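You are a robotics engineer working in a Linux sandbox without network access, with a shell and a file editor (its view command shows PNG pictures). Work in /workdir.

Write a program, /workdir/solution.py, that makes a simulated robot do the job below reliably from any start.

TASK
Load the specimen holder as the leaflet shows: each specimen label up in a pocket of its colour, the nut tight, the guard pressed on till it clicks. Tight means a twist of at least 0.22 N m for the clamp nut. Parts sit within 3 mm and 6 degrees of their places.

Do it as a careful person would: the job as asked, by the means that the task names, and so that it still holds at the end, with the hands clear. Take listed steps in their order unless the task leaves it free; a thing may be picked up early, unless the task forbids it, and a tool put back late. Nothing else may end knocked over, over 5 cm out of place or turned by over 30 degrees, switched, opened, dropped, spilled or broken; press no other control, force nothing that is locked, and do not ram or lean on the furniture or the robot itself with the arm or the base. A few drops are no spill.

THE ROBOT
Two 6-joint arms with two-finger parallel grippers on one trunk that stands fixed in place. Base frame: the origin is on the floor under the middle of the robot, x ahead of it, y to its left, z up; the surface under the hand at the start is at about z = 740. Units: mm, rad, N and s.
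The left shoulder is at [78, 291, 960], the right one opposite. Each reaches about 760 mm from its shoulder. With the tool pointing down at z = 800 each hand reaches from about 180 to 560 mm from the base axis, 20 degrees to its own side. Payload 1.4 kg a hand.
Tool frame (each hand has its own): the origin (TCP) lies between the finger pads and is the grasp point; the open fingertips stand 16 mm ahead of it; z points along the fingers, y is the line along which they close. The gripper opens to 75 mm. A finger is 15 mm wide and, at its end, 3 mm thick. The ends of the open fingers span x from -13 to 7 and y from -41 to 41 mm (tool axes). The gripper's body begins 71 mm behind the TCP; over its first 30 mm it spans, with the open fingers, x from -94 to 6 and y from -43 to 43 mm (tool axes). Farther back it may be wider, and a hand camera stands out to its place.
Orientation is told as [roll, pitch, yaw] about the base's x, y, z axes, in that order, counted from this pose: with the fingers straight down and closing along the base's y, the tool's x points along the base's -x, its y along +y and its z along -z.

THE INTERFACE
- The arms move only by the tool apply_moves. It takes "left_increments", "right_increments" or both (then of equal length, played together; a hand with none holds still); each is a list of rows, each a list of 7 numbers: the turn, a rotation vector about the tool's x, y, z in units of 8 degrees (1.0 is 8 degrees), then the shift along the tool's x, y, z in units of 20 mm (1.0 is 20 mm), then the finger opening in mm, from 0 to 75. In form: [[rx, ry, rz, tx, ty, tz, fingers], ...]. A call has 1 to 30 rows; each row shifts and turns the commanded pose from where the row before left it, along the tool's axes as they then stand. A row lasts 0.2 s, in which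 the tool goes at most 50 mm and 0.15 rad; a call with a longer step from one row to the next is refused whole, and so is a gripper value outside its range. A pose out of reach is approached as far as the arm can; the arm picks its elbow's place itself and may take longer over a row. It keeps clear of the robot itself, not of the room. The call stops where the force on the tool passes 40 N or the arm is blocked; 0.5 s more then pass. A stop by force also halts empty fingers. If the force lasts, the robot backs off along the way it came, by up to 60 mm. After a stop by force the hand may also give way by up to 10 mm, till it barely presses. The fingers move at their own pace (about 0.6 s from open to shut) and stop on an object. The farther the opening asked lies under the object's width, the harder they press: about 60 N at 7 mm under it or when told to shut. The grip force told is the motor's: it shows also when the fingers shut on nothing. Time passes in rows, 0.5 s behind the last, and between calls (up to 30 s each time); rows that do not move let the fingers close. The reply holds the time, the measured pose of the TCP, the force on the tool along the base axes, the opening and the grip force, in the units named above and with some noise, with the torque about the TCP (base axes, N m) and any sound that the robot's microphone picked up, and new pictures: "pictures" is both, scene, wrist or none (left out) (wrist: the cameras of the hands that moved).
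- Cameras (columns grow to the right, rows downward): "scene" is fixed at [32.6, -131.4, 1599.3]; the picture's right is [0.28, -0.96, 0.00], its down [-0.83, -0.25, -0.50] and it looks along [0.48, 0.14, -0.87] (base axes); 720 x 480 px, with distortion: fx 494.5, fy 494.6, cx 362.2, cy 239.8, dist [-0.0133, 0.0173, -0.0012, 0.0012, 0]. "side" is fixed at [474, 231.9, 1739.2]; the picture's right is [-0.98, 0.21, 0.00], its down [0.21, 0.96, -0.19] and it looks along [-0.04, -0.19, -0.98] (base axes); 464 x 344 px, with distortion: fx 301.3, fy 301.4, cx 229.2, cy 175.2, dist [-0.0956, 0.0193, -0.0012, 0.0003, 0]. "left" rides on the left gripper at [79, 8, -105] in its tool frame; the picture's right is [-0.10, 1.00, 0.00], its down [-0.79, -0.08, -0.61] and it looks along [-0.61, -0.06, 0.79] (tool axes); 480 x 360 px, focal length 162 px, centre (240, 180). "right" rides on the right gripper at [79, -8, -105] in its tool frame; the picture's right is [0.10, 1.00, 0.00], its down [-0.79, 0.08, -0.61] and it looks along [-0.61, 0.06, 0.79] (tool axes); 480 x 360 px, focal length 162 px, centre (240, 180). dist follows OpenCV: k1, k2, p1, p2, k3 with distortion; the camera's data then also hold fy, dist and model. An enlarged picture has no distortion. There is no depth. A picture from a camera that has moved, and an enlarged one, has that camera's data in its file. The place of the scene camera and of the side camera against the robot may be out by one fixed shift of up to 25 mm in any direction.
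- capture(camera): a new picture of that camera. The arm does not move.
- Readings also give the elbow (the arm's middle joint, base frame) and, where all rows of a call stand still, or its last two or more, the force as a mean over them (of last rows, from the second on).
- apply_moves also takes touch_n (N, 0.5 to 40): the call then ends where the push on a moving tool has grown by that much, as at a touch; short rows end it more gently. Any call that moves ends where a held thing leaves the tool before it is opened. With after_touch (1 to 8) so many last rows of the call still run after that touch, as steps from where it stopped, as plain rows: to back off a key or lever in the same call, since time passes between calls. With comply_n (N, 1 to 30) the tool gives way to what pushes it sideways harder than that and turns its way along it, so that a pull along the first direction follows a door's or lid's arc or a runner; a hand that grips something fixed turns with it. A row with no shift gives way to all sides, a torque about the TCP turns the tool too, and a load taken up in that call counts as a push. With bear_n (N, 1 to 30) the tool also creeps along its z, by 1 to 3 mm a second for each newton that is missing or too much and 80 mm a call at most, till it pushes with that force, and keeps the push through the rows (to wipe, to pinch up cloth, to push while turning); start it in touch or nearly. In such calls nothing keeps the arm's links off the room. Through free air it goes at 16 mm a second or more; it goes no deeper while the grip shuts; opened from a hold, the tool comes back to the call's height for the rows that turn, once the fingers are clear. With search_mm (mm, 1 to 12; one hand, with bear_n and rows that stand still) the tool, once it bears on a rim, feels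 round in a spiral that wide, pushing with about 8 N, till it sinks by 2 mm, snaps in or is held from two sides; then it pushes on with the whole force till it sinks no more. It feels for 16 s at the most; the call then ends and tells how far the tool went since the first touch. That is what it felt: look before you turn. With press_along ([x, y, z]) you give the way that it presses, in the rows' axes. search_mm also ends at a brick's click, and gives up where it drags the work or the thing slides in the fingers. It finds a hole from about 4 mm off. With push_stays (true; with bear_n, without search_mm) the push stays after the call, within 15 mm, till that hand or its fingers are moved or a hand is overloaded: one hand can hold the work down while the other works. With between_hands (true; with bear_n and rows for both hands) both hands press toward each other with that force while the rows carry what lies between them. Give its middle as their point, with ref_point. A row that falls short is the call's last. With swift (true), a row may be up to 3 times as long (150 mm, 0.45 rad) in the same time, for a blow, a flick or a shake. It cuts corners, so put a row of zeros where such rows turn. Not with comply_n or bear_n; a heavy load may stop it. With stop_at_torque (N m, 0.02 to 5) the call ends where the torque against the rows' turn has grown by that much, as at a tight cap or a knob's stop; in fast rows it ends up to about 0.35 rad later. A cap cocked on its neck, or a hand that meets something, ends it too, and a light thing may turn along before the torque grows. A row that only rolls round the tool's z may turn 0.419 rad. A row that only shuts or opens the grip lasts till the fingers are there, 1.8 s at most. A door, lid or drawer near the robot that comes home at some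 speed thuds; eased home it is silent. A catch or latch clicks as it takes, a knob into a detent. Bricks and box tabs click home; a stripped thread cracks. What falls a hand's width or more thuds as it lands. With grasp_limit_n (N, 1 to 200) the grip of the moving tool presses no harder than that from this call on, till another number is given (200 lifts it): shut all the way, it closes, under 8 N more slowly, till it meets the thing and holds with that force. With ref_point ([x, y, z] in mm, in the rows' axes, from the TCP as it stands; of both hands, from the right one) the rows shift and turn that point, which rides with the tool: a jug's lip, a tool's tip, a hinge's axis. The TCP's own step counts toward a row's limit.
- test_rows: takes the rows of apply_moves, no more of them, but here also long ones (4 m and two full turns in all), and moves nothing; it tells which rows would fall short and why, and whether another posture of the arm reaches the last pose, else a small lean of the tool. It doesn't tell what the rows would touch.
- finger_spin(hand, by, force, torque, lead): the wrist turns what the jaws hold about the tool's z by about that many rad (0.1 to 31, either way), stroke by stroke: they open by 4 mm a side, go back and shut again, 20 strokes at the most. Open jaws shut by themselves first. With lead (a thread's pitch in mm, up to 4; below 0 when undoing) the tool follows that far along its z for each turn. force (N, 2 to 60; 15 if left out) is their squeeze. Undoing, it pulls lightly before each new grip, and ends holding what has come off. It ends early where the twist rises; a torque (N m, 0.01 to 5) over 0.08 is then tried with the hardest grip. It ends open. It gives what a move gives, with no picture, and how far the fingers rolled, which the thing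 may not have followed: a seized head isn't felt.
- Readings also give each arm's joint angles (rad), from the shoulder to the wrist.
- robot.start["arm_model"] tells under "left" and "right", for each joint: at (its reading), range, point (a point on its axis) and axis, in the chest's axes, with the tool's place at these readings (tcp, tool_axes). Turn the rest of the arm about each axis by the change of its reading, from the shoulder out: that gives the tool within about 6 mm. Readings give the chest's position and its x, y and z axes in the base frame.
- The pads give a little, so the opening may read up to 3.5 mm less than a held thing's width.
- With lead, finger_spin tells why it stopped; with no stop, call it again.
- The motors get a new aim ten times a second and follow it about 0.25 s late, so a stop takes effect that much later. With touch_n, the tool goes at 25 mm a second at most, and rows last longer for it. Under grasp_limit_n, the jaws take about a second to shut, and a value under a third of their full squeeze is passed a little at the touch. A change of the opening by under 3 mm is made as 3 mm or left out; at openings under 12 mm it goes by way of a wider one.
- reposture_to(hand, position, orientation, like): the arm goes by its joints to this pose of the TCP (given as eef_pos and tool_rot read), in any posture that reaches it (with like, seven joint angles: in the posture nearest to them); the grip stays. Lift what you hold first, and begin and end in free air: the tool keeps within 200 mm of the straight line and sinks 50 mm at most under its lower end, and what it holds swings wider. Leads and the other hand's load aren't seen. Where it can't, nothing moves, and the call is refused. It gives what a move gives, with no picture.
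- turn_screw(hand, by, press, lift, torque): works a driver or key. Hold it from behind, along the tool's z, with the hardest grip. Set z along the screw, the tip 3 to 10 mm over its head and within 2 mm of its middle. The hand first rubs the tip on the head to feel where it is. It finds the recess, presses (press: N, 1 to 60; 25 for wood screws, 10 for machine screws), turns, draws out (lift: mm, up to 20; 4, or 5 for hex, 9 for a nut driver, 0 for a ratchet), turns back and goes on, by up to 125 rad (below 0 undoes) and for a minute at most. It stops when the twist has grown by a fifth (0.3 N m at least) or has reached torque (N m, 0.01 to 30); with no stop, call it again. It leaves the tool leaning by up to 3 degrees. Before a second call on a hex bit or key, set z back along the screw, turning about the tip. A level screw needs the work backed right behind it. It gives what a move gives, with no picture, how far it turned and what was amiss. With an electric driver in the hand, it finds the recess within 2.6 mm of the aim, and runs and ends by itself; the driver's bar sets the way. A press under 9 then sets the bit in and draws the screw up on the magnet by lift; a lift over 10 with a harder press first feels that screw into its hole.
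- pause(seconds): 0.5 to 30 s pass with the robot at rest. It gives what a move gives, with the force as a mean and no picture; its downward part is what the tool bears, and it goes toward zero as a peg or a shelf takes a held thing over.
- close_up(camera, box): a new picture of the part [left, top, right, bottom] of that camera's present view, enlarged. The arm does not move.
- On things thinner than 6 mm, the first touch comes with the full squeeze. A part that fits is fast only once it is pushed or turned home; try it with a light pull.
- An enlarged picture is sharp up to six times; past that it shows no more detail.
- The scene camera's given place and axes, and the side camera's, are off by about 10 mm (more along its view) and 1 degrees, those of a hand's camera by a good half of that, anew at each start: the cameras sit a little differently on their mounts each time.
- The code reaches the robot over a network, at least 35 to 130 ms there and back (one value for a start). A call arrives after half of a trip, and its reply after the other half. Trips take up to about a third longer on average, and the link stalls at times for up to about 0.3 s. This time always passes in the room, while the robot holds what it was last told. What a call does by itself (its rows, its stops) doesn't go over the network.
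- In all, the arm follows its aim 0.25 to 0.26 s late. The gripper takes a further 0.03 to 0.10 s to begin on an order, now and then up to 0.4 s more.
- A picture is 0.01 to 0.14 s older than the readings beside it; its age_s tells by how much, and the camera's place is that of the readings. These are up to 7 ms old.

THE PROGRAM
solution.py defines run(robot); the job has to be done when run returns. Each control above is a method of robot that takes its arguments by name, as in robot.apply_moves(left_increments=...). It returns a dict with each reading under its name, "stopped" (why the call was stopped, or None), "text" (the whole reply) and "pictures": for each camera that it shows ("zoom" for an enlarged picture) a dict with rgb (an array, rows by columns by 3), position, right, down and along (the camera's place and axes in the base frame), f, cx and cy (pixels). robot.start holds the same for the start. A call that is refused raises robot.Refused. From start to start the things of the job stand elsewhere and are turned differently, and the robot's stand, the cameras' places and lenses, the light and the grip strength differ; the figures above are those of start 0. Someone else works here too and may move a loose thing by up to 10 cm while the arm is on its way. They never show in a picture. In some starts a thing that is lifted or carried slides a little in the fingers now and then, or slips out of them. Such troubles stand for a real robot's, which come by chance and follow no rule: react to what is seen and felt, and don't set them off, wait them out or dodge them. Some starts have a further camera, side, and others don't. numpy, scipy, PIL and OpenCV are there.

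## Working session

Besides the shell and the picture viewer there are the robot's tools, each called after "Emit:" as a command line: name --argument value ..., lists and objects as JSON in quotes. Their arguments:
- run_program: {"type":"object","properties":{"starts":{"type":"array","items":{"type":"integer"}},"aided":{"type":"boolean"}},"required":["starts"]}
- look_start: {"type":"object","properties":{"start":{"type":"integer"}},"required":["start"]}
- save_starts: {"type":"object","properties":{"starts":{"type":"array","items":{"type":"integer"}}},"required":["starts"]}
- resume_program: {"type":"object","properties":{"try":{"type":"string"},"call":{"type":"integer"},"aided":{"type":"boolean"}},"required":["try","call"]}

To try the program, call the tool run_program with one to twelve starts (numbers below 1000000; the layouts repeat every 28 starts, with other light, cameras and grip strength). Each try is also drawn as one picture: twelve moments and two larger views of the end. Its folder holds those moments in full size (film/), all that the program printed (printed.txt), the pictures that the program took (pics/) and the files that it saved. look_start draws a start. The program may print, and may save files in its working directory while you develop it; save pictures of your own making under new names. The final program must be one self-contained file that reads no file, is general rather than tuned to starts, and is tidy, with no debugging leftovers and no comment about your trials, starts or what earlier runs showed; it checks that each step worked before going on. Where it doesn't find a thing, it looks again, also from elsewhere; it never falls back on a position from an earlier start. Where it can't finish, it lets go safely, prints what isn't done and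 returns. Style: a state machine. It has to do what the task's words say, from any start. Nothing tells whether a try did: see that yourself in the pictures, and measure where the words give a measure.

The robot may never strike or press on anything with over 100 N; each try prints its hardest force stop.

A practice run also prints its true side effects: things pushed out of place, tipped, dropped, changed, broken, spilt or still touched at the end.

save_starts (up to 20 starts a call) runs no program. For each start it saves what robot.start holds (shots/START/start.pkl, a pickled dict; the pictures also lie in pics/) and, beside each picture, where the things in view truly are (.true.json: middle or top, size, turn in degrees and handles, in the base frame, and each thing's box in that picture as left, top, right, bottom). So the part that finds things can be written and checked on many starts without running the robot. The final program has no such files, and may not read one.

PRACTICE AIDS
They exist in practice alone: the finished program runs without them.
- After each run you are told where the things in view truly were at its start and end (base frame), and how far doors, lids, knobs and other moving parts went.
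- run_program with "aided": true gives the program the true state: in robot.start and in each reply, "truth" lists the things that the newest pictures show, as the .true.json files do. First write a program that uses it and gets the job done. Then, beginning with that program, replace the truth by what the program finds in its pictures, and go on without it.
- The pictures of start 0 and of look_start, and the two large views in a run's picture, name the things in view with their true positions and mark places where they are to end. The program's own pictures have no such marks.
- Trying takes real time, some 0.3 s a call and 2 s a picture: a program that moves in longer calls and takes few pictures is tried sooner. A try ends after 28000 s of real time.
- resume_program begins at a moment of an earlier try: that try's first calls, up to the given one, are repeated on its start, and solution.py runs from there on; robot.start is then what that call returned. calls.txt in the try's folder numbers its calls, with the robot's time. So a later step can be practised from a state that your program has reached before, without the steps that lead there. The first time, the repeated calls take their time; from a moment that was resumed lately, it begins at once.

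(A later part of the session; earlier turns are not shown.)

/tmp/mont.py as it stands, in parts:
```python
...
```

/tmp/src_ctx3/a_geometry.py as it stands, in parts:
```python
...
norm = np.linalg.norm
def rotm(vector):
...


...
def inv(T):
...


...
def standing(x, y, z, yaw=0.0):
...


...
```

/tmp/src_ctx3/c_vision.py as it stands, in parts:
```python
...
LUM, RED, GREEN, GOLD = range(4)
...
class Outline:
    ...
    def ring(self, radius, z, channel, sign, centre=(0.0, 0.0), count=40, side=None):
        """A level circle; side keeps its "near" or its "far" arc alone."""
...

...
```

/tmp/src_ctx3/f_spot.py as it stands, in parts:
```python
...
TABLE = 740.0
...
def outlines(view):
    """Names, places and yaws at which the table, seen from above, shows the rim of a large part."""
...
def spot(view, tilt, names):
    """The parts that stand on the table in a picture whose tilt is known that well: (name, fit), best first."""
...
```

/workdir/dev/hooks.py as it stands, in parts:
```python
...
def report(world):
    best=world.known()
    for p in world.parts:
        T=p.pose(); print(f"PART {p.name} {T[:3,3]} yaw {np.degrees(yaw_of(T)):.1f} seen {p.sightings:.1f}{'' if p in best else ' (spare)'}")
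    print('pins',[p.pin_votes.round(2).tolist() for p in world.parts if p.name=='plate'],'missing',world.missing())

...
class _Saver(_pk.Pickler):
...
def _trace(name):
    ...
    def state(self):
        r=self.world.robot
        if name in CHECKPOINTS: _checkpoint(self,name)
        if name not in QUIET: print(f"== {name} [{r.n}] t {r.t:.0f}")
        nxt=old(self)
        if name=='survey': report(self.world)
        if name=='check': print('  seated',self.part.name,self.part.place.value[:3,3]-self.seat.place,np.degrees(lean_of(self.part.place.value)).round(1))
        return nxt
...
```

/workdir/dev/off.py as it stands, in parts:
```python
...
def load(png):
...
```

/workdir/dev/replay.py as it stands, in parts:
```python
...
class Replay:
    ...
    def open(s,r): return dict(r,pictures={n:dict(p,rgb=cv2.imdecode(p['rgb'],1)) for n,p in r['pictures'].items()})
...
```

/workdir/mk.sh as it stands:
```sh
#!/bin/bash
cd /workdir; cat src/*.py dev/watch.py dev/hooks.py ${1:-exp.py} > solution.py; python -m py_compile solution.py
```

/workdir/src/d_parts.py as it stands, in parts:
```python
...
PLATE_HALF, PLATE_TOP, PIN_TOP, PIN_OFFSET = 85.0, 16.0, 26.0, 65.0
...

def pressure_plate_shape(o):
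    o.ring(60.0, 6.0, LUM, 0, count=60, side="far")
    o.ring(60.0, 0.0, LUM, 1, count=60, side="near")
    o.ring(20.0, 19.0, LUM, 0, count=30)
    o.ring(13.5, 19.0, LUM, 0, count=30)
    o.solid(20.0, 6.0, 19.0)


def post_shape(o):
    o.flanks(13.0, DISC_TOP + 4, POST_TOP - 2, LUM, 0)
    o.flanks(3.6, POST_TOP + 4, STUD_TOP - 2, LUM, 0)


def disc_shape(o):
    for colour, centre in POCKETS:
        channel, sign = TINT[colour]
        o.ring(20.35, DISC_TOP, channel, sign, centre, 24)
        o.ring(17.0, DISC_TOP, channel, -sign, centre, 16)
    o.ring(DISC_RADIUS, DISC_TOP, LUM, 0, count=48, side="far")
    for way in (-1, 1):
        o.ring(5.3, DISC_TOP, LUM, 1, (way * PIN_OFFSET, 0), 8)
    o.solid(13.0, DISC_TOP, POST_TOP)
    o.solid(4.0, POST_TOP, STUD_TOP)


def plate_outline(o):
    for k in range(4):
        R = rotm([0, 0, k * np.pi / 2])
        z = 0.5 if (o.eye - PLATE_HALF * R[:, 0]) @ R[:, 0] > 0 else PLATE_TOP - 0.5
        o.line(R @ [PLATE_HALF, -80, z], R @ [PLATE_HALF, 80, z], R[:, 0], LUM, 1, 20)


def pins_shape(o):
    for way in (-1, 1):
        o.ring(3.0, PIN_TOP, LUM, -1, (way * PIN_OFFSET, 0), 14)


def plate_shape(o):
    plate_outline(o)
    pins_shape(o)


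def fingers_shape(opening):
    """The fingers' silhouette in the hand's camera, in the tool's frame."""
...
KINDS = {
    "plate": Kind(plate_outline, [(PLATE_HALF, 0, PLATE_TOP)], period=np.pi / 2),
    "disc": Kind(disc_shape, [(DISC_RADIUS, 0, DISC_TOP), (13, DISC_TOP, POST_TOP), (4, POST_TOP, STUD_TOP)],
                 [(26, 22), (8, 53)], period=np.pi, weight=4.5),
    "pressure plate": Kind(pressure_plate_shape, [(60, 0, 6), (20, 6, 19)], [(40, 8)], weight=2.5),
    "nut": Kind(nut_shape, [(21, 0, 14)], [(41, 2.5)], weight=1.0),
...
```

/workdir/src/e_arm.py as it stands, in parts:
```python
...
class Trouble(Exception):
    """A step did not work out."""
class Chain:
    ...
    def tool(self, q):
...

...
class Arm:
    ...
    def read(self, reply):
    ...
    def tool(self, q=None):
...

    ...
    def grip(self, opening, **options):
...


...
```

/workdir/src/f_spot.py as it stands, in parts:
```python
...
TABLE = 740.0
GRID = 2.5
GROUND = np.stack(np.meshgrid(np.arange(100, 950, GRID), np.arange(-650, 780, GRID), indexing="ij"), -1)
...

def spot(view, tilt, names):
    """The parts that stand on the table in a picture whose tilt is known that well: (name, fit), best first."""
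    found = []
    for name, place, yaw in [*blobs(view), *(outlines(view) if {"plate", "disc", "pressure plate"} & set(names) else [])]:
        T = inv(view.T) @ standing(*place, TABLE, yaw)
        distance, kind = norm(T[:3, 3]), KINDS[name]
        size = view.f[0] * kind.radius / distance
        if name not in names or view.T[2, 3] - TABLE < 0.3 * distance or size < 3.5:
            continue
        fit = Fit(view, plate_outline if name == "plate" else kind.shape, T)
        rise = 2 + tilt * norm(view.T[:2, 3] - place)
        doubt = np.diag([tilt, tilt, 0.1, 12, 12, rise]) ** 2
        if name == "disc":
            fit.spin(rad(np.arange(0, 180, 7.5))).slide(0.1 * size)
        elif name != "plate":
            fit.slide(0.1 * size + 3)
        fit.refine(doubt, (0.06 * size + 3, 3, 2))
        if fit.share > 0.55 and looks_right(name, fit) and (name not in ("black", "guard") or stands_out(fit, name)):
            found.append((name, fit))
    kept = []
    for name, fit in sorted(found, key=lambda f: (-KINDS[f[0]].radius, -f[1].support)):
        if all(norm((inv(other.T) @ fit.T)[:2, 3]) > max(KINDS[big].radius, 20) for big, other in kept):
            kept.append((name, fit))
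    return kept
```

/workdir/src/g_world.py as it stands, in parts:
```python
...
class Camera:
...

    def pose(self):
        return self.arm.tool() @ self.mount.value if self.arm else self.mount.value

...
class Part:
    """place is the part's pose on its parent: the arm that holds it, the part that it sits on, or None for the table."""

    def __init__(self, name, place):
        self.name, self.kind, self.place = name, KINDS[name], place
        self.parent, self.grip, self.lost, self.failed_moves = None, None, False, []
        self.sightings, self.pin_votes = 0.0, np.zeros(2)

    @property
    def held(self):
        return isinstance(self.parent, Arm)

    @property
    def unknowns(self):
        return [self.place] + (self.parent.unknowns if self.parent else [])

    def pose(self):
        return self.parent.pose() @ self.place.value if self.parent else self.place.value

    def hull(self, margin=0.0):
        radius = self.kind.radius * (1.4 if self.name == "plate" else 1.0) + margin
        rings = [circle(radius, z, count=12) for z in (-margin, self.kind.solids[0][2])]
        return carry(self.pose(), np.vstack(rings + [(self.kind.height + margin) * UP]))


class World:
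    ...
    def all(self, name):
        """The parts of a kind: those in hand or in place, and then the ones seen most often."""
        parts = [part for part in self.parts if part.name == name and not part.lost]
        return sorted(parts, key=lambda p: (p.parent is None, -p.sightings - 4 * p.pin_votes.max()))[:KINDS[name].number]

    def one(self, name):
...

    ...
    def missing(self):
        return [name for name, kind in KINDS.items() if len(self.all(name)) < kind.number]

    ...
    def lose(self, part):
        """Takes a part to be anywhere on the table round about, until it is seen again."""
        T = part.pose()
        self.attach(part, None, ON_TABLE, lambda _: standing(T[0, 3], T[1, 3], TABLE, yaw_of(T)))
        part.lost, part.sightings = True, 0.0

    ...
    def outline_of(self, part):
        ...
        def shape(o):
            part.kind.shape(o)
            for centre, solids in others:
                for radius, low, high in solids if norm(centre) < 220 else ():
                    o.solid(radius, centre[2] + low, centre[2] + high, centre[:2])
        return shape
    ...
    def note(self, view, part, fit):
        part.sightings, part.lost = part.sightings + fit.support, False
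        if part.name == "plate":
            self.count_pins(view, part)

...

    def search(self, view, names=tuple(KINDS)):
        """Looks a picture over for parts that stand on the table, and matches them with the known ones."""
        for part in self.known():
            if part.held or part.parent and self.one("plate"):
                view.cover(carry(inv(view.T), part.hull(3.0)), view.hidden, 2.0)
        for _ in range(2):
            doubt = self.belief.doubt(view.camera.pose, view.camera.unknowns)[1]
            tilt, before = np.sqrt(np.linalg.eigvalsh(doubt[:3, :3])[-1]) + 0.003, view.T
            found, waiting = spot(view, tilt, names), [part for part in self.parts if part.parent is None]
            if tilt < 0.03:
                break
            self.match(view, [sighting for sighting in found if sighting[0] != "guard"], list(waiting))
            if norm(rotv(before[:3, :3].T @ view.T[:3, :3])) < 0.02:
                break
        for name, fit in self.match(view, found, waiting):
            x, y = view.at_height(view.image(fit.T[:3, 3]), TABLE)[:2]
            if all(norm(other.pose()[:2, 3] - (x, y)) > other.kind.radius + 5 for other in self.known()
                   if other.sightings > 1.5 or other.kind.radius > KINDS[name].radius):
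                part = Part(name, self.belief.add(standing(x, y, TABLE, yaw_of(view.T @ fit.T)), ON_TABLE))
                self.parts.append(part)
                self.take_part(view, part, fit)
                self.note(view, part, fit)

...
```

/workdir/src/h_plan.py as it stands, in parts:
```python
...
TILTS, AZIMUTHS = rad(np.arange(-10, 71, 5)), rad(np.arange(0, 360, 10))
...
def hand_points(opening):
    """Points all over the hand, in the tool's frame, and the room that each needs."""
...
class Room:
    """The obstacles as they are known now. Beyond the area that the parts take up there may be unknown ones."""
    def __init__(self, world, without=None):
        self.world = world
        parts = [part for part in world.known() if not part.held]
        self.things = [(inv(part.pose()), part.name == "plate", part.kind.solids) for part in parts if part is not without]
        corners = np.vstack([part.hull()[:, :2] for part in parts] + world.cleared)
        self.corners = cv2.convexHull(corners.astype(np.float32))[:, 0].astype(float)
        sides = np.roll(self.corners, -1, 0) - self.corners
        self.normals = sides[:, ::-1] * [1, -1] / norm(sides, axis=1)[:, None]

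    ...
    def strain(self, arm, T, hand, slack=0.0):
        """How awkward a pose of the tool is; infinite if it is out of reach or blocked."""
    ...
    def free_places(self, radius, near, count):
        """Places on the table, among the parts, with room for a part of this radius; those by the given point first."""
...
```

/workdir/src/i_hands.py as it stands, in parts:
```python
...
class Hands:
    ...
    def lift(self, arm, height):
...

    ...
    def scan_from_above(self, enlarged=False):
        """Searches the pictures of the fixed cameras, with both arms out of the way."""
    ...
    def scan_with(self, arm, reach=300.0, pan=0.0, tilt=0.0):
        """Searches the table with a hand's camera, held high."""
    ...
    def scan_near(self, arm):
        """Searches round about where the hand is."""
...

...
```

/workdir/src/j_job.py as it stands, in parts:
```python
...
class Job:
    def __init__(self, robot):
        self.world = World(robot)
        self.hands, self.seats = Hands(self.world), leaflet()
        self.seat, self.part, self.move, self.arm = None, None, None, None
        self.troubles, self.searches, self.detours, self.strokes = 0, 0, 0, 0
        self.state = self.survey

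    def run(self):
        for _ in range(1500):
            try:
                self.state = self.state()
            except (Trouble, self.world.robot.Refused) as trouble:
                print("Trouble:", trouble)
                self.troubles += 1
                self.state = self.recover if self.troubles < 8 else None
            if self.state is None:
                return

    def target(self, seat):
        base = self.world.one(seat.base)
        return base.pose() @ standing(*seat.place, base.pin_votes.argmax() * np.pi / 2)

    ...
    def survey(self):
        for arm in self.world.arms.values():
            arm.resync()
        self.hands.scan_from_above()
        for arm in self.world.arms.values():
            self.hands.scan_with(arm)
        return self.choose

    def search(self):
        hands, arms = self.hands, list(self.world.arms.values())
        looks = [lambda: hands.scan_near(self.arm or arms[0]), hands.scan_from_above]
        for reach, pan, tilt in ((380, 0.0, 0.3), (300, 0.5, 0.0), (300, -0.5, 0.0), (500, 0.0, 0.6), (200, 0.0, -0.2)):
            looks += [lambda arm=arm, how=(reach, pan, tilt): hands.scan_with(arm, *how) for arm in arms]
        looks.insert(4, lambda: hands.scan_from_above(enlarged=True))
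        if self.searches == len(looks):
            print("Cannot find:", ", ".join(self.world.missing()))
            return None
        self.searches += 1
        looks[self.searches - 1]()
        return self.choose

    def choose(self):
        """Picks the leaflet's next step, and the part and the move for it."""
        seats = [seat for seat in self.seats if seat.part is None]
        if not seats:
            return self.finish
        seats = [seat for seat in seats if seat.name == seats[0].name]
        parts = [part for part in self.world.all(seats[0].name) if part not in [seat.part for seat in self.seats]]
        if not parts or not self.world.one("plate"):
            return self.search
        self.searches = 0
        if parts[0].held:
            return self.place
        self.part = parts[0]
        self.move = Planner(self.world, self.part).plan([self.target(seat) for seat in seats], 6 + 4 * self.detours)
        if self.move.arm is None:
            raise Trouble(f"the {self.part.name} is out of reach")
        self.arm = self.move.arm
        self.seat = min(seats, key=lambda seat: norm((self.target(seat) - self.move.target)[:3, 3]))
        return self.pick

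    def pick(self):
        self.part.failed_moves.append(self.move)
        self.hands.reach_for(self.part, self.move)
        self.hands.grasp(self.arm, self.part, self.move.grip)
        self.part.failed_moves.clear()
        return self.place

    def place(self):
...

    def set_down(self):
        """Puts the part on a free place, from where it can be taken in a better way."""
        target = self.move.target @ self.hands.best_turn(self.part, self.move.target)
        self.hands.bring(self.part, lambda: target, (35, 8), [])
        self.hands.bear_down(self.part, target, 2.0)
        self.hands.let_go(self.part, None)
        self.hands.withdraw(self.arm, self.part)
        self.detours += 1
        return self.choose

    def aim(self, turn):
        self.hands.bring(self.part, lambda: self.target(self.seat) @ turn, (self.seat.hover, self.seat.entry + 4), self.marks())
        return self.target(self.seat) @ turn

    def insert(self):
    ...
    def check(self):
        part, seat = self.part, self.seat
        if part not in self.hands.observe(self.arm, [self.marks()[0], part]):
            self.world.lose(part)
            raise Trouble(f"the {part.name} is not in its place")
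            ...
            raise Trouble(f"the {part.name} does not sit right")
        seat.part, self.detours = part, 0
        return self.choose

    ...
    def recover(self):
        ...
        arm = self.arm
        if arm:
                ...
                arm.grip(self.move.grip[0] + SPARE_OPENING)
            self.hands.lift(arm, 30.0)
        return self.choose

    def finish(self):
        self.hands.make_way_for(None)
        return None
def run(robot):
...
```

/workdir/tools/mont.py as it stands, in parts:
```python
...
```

View /tmp/m.png

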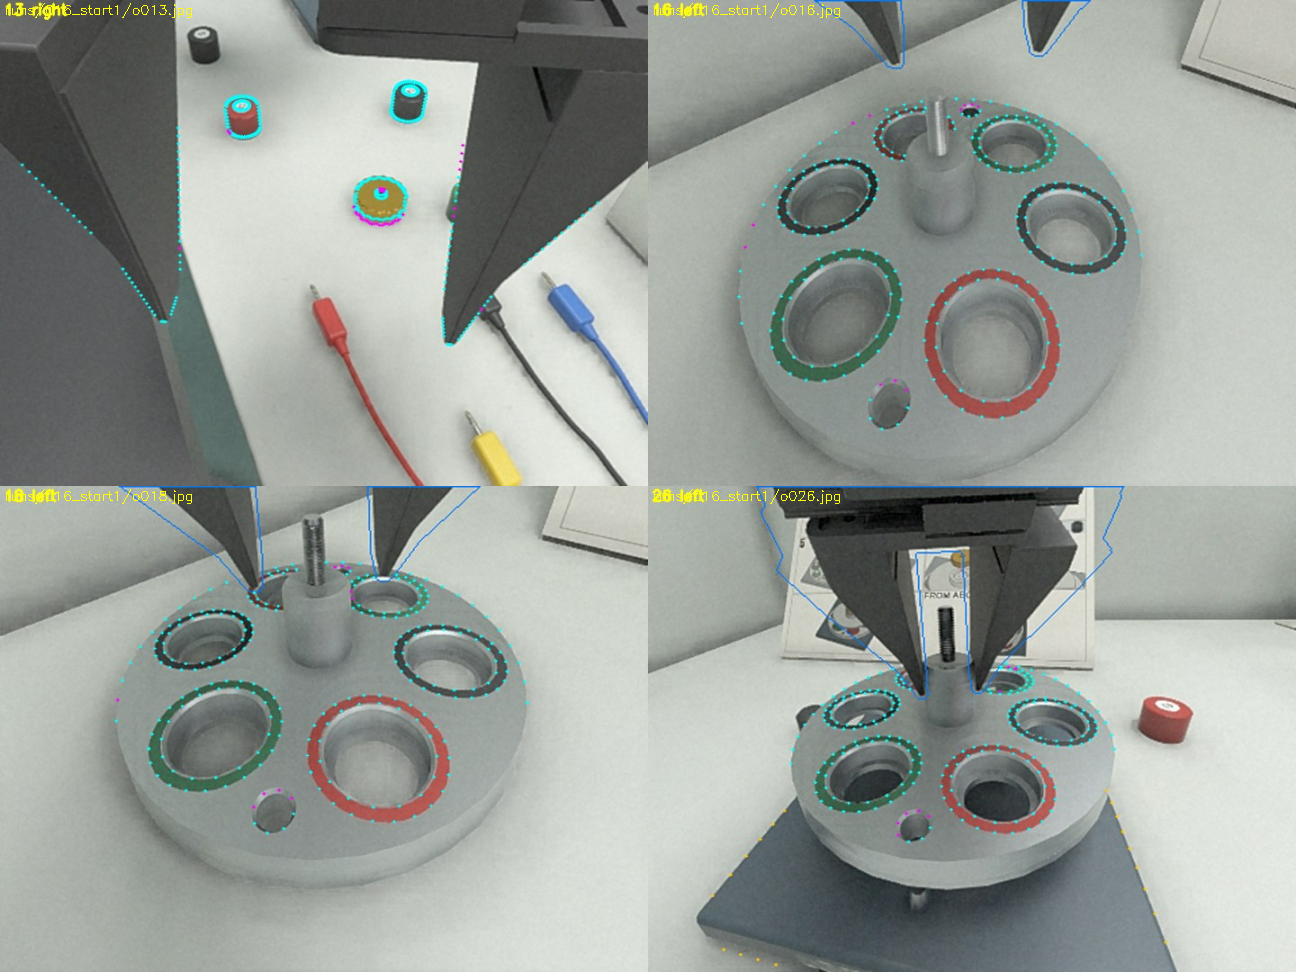

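```bash
cd /workdir && python - <<'E'
def sub(f,a,b):
    s=open(f).read(); assert s.count(a)>=1,(f,a); open(f,'w').write(s.replace(a,b))
f='src/d_parts.py'
sub(f,'R[:, 0], LUM, 1, 20)','R[:, 0], LUM, 1, 40)')
sub(f,'''def pins_shape(o):
    for way in (-1, 1):
        o.ring(3.0, PIN_TOP, LUM, -1, (way * PIN_OFFSET, 0), 14)


def plate_shape(o):
    plate_outline(o)
    pins_shape(o)


''','''def pins_shape(o, yaw):
    for way in (-1, 1):
        o.ring(3.0, PIN_TOP, LUM, -1, way * PIN_OFFSET * rotm([0, 0, yaw])[:2, 0], 12)


''')
s=open(f).read(); a=s.index('def post_shape'); b=s.index('def disc_shape'); open(f,'w').write(s[:a]+s[b:])
sub(f,'plate_outline','plate_shape')
sub('src/f_spot.py','plate_outline if name == "plate" else kind.shape','kind.shape')
sub('src/f_spot.py','''        if name not in names or view.T[2, 3]''','''        if norm(np.abs(place) - ARM_FOOT) > 800 or view.T[2, 3]''')
sub('src/f_spot.py','''GRID = 2.5''','''ARM_FOOT = np.array([60.0, 300.0])
GRID = 2.5''')
sub('src/f_spot.py','def spot(view, tilt, names):','def spot(view, tilt):')
sub('src/f_spot.py','''*(outlines(view) if {"plate", "disc", "pressure plate"} & set(names) else [])]''','*outlines(view)]')
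f='src/g_world.py'
sub(f,'self.sightings, self.pin_votes = 0.0, np.zeros(2)','self.sightings, self.pin_votes = {}, np.zeros(2)')
sub(f,'self.parent, self.grip, self.lost, self.failed_moves = None, None, False, []','self.parent, self.grip, self.failed_moves = None, None, []')
sub(f,'''    def pose(self):
        return self.parent.pose()''','''    @property
    def sure(self):
        """Whether it has been seen from two places at least and, if it is the plate, its pins as well."""
        return len(self.sightings) > 1 and (self.name != "plate" or np.ptp(self.pin_votes) > 0.2)

    @property
    def pin_yaw(self):
        return self.pin_votes.argmax() * np.pi / 2

    def pose(self):
        return self.parent.pose()''')
sub(f,'part.name == name and not part.lost]','part.name == name and part.sightings]')
sub(f,'''(p.parent is None, -p.sightings - 4 * p.pin_votes.max()))[:KINDS[name].number]''','''(p.parent is None, not p.sure, -sum(p.sightings.values())))[:KINDS[name].number]''')
sub(f,'''        return [name for name, kind in KINDS.items() if len(self.all(name)) < kind.number]''','''        return [name for name, kind in KINDS.items() if sum(part.sure for part in self.all(name)) < kind.number]''')
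sub(f,'part.lost, part.sightings = True, 0.0','part.sightings = {}')
sub(f,'''        part.sightings, part.lost = part.sightings + fit.support, False
''','''        part.sightings[tuple(np.rint(view.told[:3, 3] / 70))] = fit.support
''')
sub(f,'''            part.kind.shape(o)
''','''            part.kind.shape(o)
            if part.name == "plate" and part.sure:
                pins_shape(o, part.pin_yaw)
''')
sub(f,'def search(self, view, names=tuple(KINDS)):','def search(self, view):')
sub(f,'spot(view, tilt, names)','spot(view, tilt)')
sub(f,'if other.sightings > 1.5 or','if other.sure or')
sub(f,'''        if part.name == "plate":
            self.count_pins''','''        if part.name == "plate" and not any(other.name == "disc" and other.parent for other in self.parts):
            self.count_pins''')
f='src/h_plan.py'
sub(f,"[part.hull()[:, :2] for part in parts] + world.cleared","[part.hull()[:, :2] for part in parts if part.sure] + world.cleared")
f='src/j_job.py'
sub(f,'base.pin_votes.argmax() * np.pi / 2','base.pin_yaw')
s=open(f).read()
a=s.index('    def run(self)'); b=s.index('    def target(')
s=s[:a]+'''    def run(self):
        for _ in range(1500):
            try:
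                self.state = self.state()
            except (Trouble, self.world.robot.Refused) as trouble:
                print("Trouble:", trouble)
                self.troubles += 1
                self.state = self.recover if self.troubles < 12 else None
            if self.state is None:
                break
        left = [seat.name for seat in self.seats if seat.part is None]
        print("Not done: " + ", ".join(left) if left else "The holder is loaded.")

'''+s[b:]
s=s.replace('''            self.hands.scan_with(arm)
        return self.choose
''','''            self.hands.scan_with(arm)
        return self.search
''')
a=s.index('    def search(self)'); b=s.index('        self.part = parts[0]')
s=s[:a]+'''    def search(self):
        """Looks from one place after another, for as long as a part is missing."""
        hands, arms = self.hands, list(self.world.arms.values())
        looks = [lambda: self.arm and hands.scan_near(self.arm), hands.scan_from_above]
        for how in ((380, 0.0, 0.3), (300, 0.5, 0.0), (300, -0.5, 0.0), (500, 0.0, 0.6), (200, 0.0, -0.2)):
            looks += [lambda arm=arm, how=how: hands.scan_with(arm, *how) for arm in arms]
        looks.insert(4, lambda: hands.scan_from_above(enlarged=True))
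        if self.searches == len(looks) or not self.world.missing():
            self.searches = 0
            return self.choose
        self.searches += 1
        looks[self.searches - 1]()
        return self.search

    def choose(self):
        """Picks the leaflet's next step, and the part and the move for it."""
        seats = [seat for seat in self.seats if seat.part is None]
        if not seats:
            return self.finish
        seats = [seat for seat in seats if seat.name == seats[0].name]
        parts = [part for part in self.world.all(seats[0].name) if part not in [seat.part for seat in self.seats]]
        if not parts or not self.world.one("plate"):
            print("Cannot find:", ", ".join(self.world.missing()))
            return self.finish
        if parts[0].held:
            return self.place if self.troubles % 3 else self.put_back
'''+s[b:]
s=s.replace('''            raise Trouble(f"the {self.part.name} is out of reach")
''','''            print(f"The {self.part.name} is out of reach.")
            return self.finish
''')
s=s.replace('''    def aim(self, turn):''','''    def put_back(self):
        """Chooses a free place for the held part."""
        room, part = Room(self.world), self.part
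        places = room.free_places(part.kind.radius, part.pose()[:3, 3], 8) + [self.source[:3, 3]]
        hand, turns = hand_points(part.grip[0] + 10), [standing(0, 0, 0, yaw) for yaw in AZIMUTHS]
        self.move.target = min((pose(position=place) @ turn for place in places for turn in turns),
                               key=lambda T: room.strain(self.arm, T @ inv(part.place.value), hand, 2.0))
        self.move.final = False
        return self.set_down

    def aim(self, turn):''')
s=s.replace('''        self.part.failed_moves.clear()
''','''        self.part.failed_moves.pop()
        self.source = self.part.pose()
''')
s=s.replace("seat.part, self.detours = part, 0","seat.part, self.detours, self.troubles = part, 0, 0")
s=s.replace('''            self.hands.lift(arm, 30.0)
        return self.choose

    def finish(self):
''','''            self.hands.lift(arm, float(np.clip(TABLE + 130 - arm.tool()[2, 3], 5, 30)))
        return self.search if self.troubles < 8 else self.finish

    def finish(self):
        if self.part and self.part.held:
            return self.put_back
''')
s=s.replace('''        self.detours += 1
        return self.choose''','''        self.detours += 1
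        return self.choose if self.troubles < 8 and self.detours < 5 else self.finish''')
s=s.replace("self.seat, self.part, self.move, self.arm = None, None, None, None","self.seat, self.part, self.move, self.arm, self.source = None, None, None, None, None")
open(f,'w').write(s)
sub('dev/hooks.py','{p.sightings:.1f}','{len(p.sightings)}')
sub('dev/hooks.py',"if name=='survey': report(self.world)","if name=='search' and nxt.__name__=='choose' and self.arm is None: report(self.world)")
E
./mk.sh; timeout 600 python dev/fake.py 1 | tail -8; rm /tmp/ck*
```

```text
Trouble: the disc is not where it was
Trouble: the disc is not where it was
Trouble: the disc is not where it was
Trouble: the disc is not where it was
Trouble: the disc is not where it was
Trouble: the disc is not where it was
Not done: disc, black, black, green, green, red, red, pressure plate, nut, guard
calls 372 t 0 cpu 404
```

Emit:
run_program --starts '[1]'

```text
start 1: the program ran to its end; ended at 443 s after 220 calls; force stops 0; side effects: none; picture: runs/017_start1/film.png
truly, at the start (base frame, mm): loading plate middle [460.0, 435.0, 753.0], turned -91.0 degrees; holder disc middle [471.0, 747.0, 774.0], turned 125.0 degrees; black specimen middle [413.0, 226.0, 752.0], turned 28.0 degrees; green specimen middle [596.0, 399.0, 752.0], turned 168.0 degrees; red specimen middle [540.0, 286.0, 752.0], turned 108.0 degrees; black specimen middle [266.0, 380.0, 752.0], turned -161.0 degrees; green specimen middle [398.0, 98.0, 752.0], turned -92.0 degrees; red specimen middle [268.0, 259.0, 752.0], turned 60.0 degrees; pressure plate middle [268.0, 573.0, 749.0], turned 59.0 degrees; clamp nut middle [340.0, 132.0, 747.0], turned 93.0 degrees; thread guard middle [510.0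, 563.0, 750.0], turned -37.0 degrees; red plug middle [260.0, 47.0, 747.0], turned 90.0 degrees; black plug middle [364.0, 27.0, 747.0], turned 90.0 degrees; yellow plug middle [312.0, -73.0, 747.0], turned 90.0 degrees; blue plug middle [416.0, -3.0, 747.0], turned 90.0 degrees; rectifier middle [575.0, -35.0, 791.0], turned -90.0 degrees
truly, at the end (base frame, mm): loading plate middle [460.0, 435.0, 753.0], turned -91.0 degrees; holder disc middle [460.0, 435.0, 791.0], turned 89.0 degrees; black specimen middle [460.0, 486.0, 772.0], turned 95.0 degrees; green specimen middle [416.0, 461.0, 772.0], turned -142.0 degrees; red specimen middle [416.0, 411.0, 772.0], turned 158.0 degrees; black specimen middle [459.0, 385.0, 772.0], turned 148.0 degrees; green specimen middle [502.0, 410.0, 772.0], turned -73.0 degrees; pressure plate middle [459.0, 435.0, 793.0], turned 28.0 degrees; clamp nut middle [527.0, 492.0, 771.0], turned -45.0 degrees; thread guard middle [510.0, 563.0, 750.0], turned -37.0 degrees; yellow plug middle [312.0, -73.0, 747.0], turned 90.0 degrees; red plug middle [260.0, 47.0, 747.0], turned 90.0 degrees; hull cell middle [555.0, -240.0, 811.0], turned -90.0 degrees; ammeter middle [550.0, -420.0, 804.0], turned -90.0 degrees; black plug middle [364.0, 27.0, 747.0], turned 90.0 degrees; blue plug middle [416.0, -3.0, 747.0], turned 90.0 degrees
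Trouble: the black does not go in
Trouble: the left fingers stand at 7 mm, not at 41
Trouble: the nut is not where it was
The nut is out of reach.
Not done: nut, guard
calls 220 t 442 cpu 33
```

```bash
cd /workdir && grep -v "^PART" runs/017_start1/log.txt | grep -v "sup 0.[89]\|sup 1.0" | cut -c1-150 | head -90; echo ......; tail -42 runs/017_start1/log.txt | cut -c1-150
```

```text
== survey [0] t 0
== search [13] t 26
== search [13] t 26
== search [16] t 33
== search [18] t 40
pins [[0.0, 2.81], [0.0, 0.0]] missing []
PICK disc [477.1 745.5] left grip (26, 22) tilt 30 az 50 cost 3.3 final True t 40
  [24] settle [-4.3  0.  -3.8] 0.7deg -> [-1.2  0.1 -4.3] 0.4deg in 2
  [29] settle [-0.1  0.6  6. ] 0.5deg -> [ 0.3 -0.3 -0.2] 0.2deg in 4
  [32] plate: sup 0.79 n 56 chi 4 moved [-0.1  2.7  0.3]
  [36] settle [ 1.7 -2.5  1.5] 0.4deg -> [-0.6  0.2  0. ] 0.9deg in 2
  [37] pressed (4.0,): off [-1.2  0.   1.2] lean 0.3 F [-0.1  0.2  2.3]
  seated disc [0.1 0.4 0.4] 0.2
PICK black [421.1 225.7] left grip (30, 12.5) tilt 10 az 350 cost 1.0 final True t 84
  [46] settle [-2.5  2.8 -0.6] 0.5deg -> [-0.8  1.6 -1.2] 0.4deg in 1
  [47] settle [-0.2  1.3  0.6] 0.3deg
  [52] black(held): sup 0.71 n 62 chi 0 moved [-0.1 -0.1 -0.1]
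  [53] settle [-1.  -0.3  0.4] 0.4deg -> [ 0.3  0.5 -0.5] 0.4deg in 1
  [54] pressed (4.0,): off [-0.9  0.6 -0.7] lean 0.1 F [1.8 0.8 8. ]
  seated black [-0.5  0.5  0. ] 0.1
PICK black [272.2 380.1] left grip (30, 12.5) tilt -10 az 20 cost 1.3 final True t 115
  [62] settle [ 0.7  0.6 -0.6] 0.4deg
  [63] settle [ 0.7 -0.3  0.8] 0.1deg
  [72] settle [-1.7  0.9  0.4] 1.3deg -> [ 2.2 -1.8 -0.2] 0.5deg in 4
  [73] pressed (4.0,): off [ 4.  -0.9  7.8] lean 0.7 F [ 4.3 -0.9 11.4]
  [74] pressed (){'circling': 0.0}: off [ 3.5 -1.   5.1] lean 0.6 F [ 1.8 -0.8  7.4]
  [75] pressed (){'circling': 2.0}: off [ 3.6 -0.6  6.6] lean 0.6 F [ 4.4 -0.2  1.7]
  [76] pressed (){'circling': 3.5}: off [ 3.1 -0.6  6.7] lean 0.5 F [ 4.  -0.2  1. ]
Trouble: the black does not go in
== recover [76] t 158
== search [78] t 161
  [80] black(held): sup 0.79 n 57 chi 1 moved [ 0.1 -0.1  0.1]
  [86] settle [-0.5 -1.2 -0.2] 0.5deg -> [-0.7  0.2 -0.8] 0.5deg in 4
  [87] pressed (4.0,): off [ 0.3  0.7 -1. ] lean 0.2 F [-5.9 -1.6  4.8]
  seated black [0.2 0.  0.1] 0.2
PICK green [606.4 399.3] left grip (30, 12.5) tilt 30 az 320 cost 5.3 final True t 182
  [96] settle [3.  1.5 2.8] 0.5deg -> [1.9 1.1 0.9] 0.3deg in 1
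  [97] settle [-0.   0.9  0.3] 0.1deg
  [103] settle [-0.7 -1.5 -0.9] 0.3deg -> [-0.2  0.4  1.9] 0.7deg in 1
  [104] pressed (4.0,): off [-1.5  0.5 -0.8] lean 0.3 F [ 0.6 -0.5  6.4]
  seated green [-0.3  0.4 -0.3] 0.1
PICK green [405.4  96.5] left grip (30, 12.5) tilt 25 az 310 cost 2.9 final True t 213
  [112] settle [-0.4 -1.9 -0.1] 0.5deg
  [115] settle [-0.9 -1.4  0.3] 0.3deg -> [-0.8  0.8 -1. ] 0.2deg in 2
  [123] settle [-1.6  2.7 -0.4] 0.4deg -> [-0.  -0.3  0.1] 0.9deg in 3
  [124] pressed (4.0,): off [-0.8  0.2 -1.3] lean 0.2 F [-0.8  0.6  5.9]
  seated green [-0.3  0.1 -0.3] 0.1
PICK red [549.  285.3] left grip (30, 12.5) tilt 25 az 330 cost 2.0 final True t 250
  [132] settle [ 0.9 -1.5 -0.3] 0.2deg
  [133] settle [-0.4  0.9  0.1] 0.4deg
  [139] settle [-0.9 -0.5 -1.4] 0.3deg -> [-0.   0.   1.3] 0.2deg in 1
  [140] pressed (4.0,): off [-1.2  0.6 -0.6] lean 0.3 F [ 0.5 -0.8  6.9]
  seated red [-0.2  0.2  0.1] 0.1
PICK red [274.8 258. ] left grip (30, 12.5) tilt 10 az 320 cost 1.3 final True t 278
  [148] settle [-1.7 -0.4 -1.3] 0.1deg
  [149] settle [-0.3 -0.6  0.1] 0.1deg
  [157] settle [-0.6  1.5  0.3] 0.5deg -> [-0.6 -0.   1.9] 0.5deg in 3
  [158] pressed (4.0,): off [-0.9  0.1 -0.8] lean 0.3 F [3.5 1.2 8.9]
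  seated red [-0.3  0.3 -0.1] 0.1
PICK pressure plate [275.  573.4] left grip (40, 8) tilt 10 az 50 cost 0.5 final True t 312
  [166] settle [-1.3 -0.7 -0.9] 0.3deg
  [167] settle [1.  0.3 0.4] 0.2deg
  [170] pressure plate(held): sup 0.74 n 92 chi 0 moved [-0.2 -0.  -0. ]
  [172] pressure plate(held): sup 0.76 n 92 chi 0 moved [-0. -0.  0.]
  [173] settle [ 1.9 -0.3  1.9] 0.5deg -> [ 0.2 -0.3 -1.5] 0.2deg in 1
  [174] pressed (){'circling': 0.0}: off [ 0.5 -0.1  0.5] lean 0.1 F [ 0.6 -0.1  1. ]
  [175] pressed (4.0,): off [-0.8 -0.4 -0.3] lean 0.1 F [0.2 0.3 5.5]
  seated pressure plate [-0.4 -0.2  0.1] 0.0
PICK nut [346.5 130.4] left grip (41, 2.5) tilt 10 az 330 cost 0.4 final True t 344
  [181] nut: sup 0.72 n 81 chi 5 moved [ 1.2  1.8 -0.6]
  [183] nut: sup 0.68 n 84 chi 1 moved [ 0.8 -0.5  0. ]
  [183] settle [-0.8 -1.6  0.6] 0.2deg
  [185] settle [-1.6 -0.5 -0.5] 0.2deg -> [-0.6  0.  -0.3] 0.3deg in 1
== start_nut [186] t 359
  [194] settle [-2.7  2.  -1.9] 0.6deg -> [0.4 0.  0.7] 0.5deg in 3
  [195] pressed (){'circling': 0.0}: off [0.8 1.1 4.2] lean 0.5 F [-0.7  0.5  4. ]
  [196] pressed (){'circling': 2.0}: off [0.8 2.  4.7] lean 0.9 F [ 2.1  0.2 -0.7]
  [197] pressed (){'circling': 3.5}: off [1.3 2.  5.8] lean 0.9 F [ 3.7  0.8 -1.4]
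  [198] pressed (2.0,): off [1.  1.5 5.3] lean 0.7 F [1.1 0.8 7.8]
  [199] nut(held): sup 0.79 n 70 chi 0 moved [-0.1  0.2 -0.2]
STROKE 0 z 65.3->65.4 turned -199.9 of -200 F [-5.1 -1.6  2. ] M [-0.06, -0.09, 0.05] off [3.4 4.4]
  [206] nut: sup 0.02 n 84 NOT FOUND
   nut at [ 0.   0.  65.4] 0.0
  [207] settle [ 2.9 -3.   2.3] 0.8deg -> [-0.4 -0.2 -2.1] 0.4deg in 1
Trouble: the left fingers stand at 7 mm, not at 41
== recover [208] t 420
== search [211] t 425
PICK nut [465.9 434.4] left grip (41, 2.5) tilt 10 az 20 cost 0.3 final True t 425
  [213] nut: sup 0.05 n 82 NOT FOUND
Trouble: the nut is not where it was
......
  [179] disc: sup 0.96 n 67 chi 1 moved [0.1 0.3 0.4]
  [179] pressure plate: sup 0.89 n 104 chi 0 moved [-0.5 -0.2  0.1]
  seated pressure plate [-0.4 -0.2  0.1] 0.0
PICK nut [346.5 130.4] left grip (41, 2.5) tilt 10 az 330 cost 0.4 final True t 344
  [181] nut: sup 0.72 n 81 chi 5 moved [ 1.2  1.8 -0.6]
  [183] nut: sup 0.68 n 84 chi 1 moved [ 0.8 -0.5  0. ]
  [183] settle [-0.8 -1.6  0.6] 0.2deg
  [185] settle [-1.6 -0.5 -0.5] 0.2deg -> [-0.6  0.  -0.3] 0.3deg in 1
== start_nut [186] t 359
  [189] plate: sup 1.00 n 90 chi 0 moved [ 0.2 -0.1 -0.2]
  [189] disc: sup 0.97 n 74 chi 1 moved [ 0.2 -0.2  0. ]
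  [189] pressure plate: sup 0.93 n 90 chi 1 moved [ 0.2 -0.2 -0.1]
  [189] nut(held): sup 0.85 n 68 chi 6 moved [-0.8  1.7 -0.4]
  [191] plate: sup 1.00 n 82 chi 1 moved [ 0.7  0.1 -0.1]
  [191] disc: sup 0.99 n 72 chi 1 moved [ 0.2 -0.1 -0. ]
  [191] pressure plate: sup 0.88 n 75 chi 1 moved [ 0.1 -0.2 -0. ]
  [191] nut(held): sup 0.84 n 70 chi 4 moved [-0.3  0.6 -0.6]
  [194] settle [-2.7  2.  -1.9] 0.6deg -> [0.4 0.  0.7] 0.5deg in 3
  [195] pressed (){'circling': 0.0}: off [0.8 1.1 4.2] lean 0.5 F [-0.7  0.5  4. ]
  [196] pressed (){'circling': 2.0}: off [0.8 2.  4.7] lean 0.9 F [ 2.1  0.2 -0.7]
  [197] pressed (){'circling': 3.5}: off [1.3 2.  5.8] lean 0.9 F [ 3.7  0.8 -1.4]
  [198] pressed (2.0,): off [1.  1.5 5.3] lean 0.7 F [1.1 0.8 7.8]
  [199] pressure plate: sup 0.87 n 70 chi 1 moved [-0.1  0.2 -0.3]
  [199] nut(held): sup 0.79 n 70 chi 0 moved [-0.1  0.2 -0.2]
STROKE 0 z 65.3->65.4 turned -199.9 of -200 F [-5.1 -1.6  2. ] M [-0.06, -0.09, 0.05] off [3.4 4.4]
  [206] pressure plate: sup 0.94 n 54 chi 2 moved [ 0.  -1.3  0.4]
  [206] nut: sup 0.02 n 84 NOT FOUND
   nut at [ 0.   0.  65.4] 0.0
  [207] settle [ 2.9 -3.   2.3] 0.8deg -> [-0.4 -0.2 -2.1] 0.4deg in 1
Trouble: the left fingers stand at 7 mm, not at 41
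== recover [208] t 420
== search [211] t 425
PICK nut [465.9 434.4] left grip (41, 2.5) tilt 10 az 20 cost 0.3 final True t 425
  [213] nut: sup 0.05 n 82 NOT FOUND
Trouble: the nut is not where it was
== recover [213] t 430
== search [215] t 434
== search [217] t 436
== search [220] t 442
The nut is out of reach.
== finish [220] t 442
Not done: nut, guard
```

```bash
cd /workdir && python tools/mont.py /tmp/m.png 2 1.0 runs/017_start1/o{183,189,191,199,206,217}.jpg; sed -n '198,208p' runs/017_start1/calls.txt; python - <<'E'
import pickle
L=pickle.load(open('/workdir/runs/017_start1/rec.pkl','rb'))
for i in range(199,206): print(i,L[i][0],L[i][2].get('stopped'),L[i][2].get('left_opening'),L[i][2].get('left_eef_pos'),L[i][2].get('left_ft_force'),[ (k,v) for k,v in L[i][2].items() if 'left' not in k and 'right' not in k and k not in('text','pictures','chest position','chest axes')])
print(L[203][2]['text'])
E
```

```text
198 394.1 s apply_moves
199 394.3 s close_up
200 401.1 s apply_moves
201 404.4 s apply_moves
202 405.4 s apply_moves
203 406.4 s apply_moves
204 413.4 s apply_moves
205 416.9 s apply_moves
206 417.0 s close_up
207 419.2 s apply_moves
208 420.4 s apply_moves
199 close_up None None None None [('stopped', None), ('2.51 times; it has an f, cx and cy of its own', '')]
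200 apply_moves None 41.0 [457.3, 444.1, 843.1] [-7.3, -2.3, 2.7] [('stopped', None), ('t', 401.1)]
201 apply_moves None 41.0 [463.1, 445.6, 842.9] [-5.7, -1.2, 1.0] [('stopped', None), ('t', 404.4)]
202 apply_moves None 41.0 [464.3, 446.0, 844.1] [1.2, 0.0, 0.3] [('stopped', None), ('t', 405.4)]
203 apply_moves None 55.2 [464.7, 445.8, 844.1] [1.0, 0.8, -0.2] [('stopped', None), ('t', 406.4)]
204 apply_moves None 55.2 [458.4, 432.8, 843.2] [3.9, 0.8, -1.8] [('stopped', None), ('t', 413.4)]
205 apply_moves None 55.2 [463.8, 435.0, 846.2] [0.4, -0.1, -3.4] [('stopped', None), ('t', 416.9)]
t: 406.4
left_eef_pos: [464.7, 445.8, 844.1]
left_tool_rot: [0.031, -0.187, -1.4]
left_ft_force: [1.0, 0.8, -0.2]
left_mean force: [0.82, 0.84, -0.27]
left_wrist_torque: [-0.03, -0.04, -0.01]
left_opening: 55.2
left_grip_force: 0.1
left_joint angles: [-0.319, 0.665, 0.0, 1.461, 1.011, 1.381, -1.716]
left_elbow: [234.0, 356.9, 1167.9]
right_eef_pos: [258.2, -292.6, 998.4]
right_tool_rot: [0.058, -0.049, 0.0]
right_ft_force: [0.4, 0.4, 0.2]
right_mean force: [0.01, 0.0, 0.12]
right_wrist_torque: [-0.03, -0.02, 0.0]
right_opening: 74.9
right_grip_force: 0.0
right_joint angles: [-0.009, -0.155, 0.0, 1.89, 1.36, 1.513, -0.009]
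right_elbow: [39.0, -299.9, 1221.0]
left joints allow a turn about the tool's z of: [0.175, -3.84]
chest position: [0.1, -0.1, 960.0]
chest axes: [[1.0, 0.0, 0.0], [0.0, 1.0, 0.0], [0.0, 0.0, 1.0]]
```

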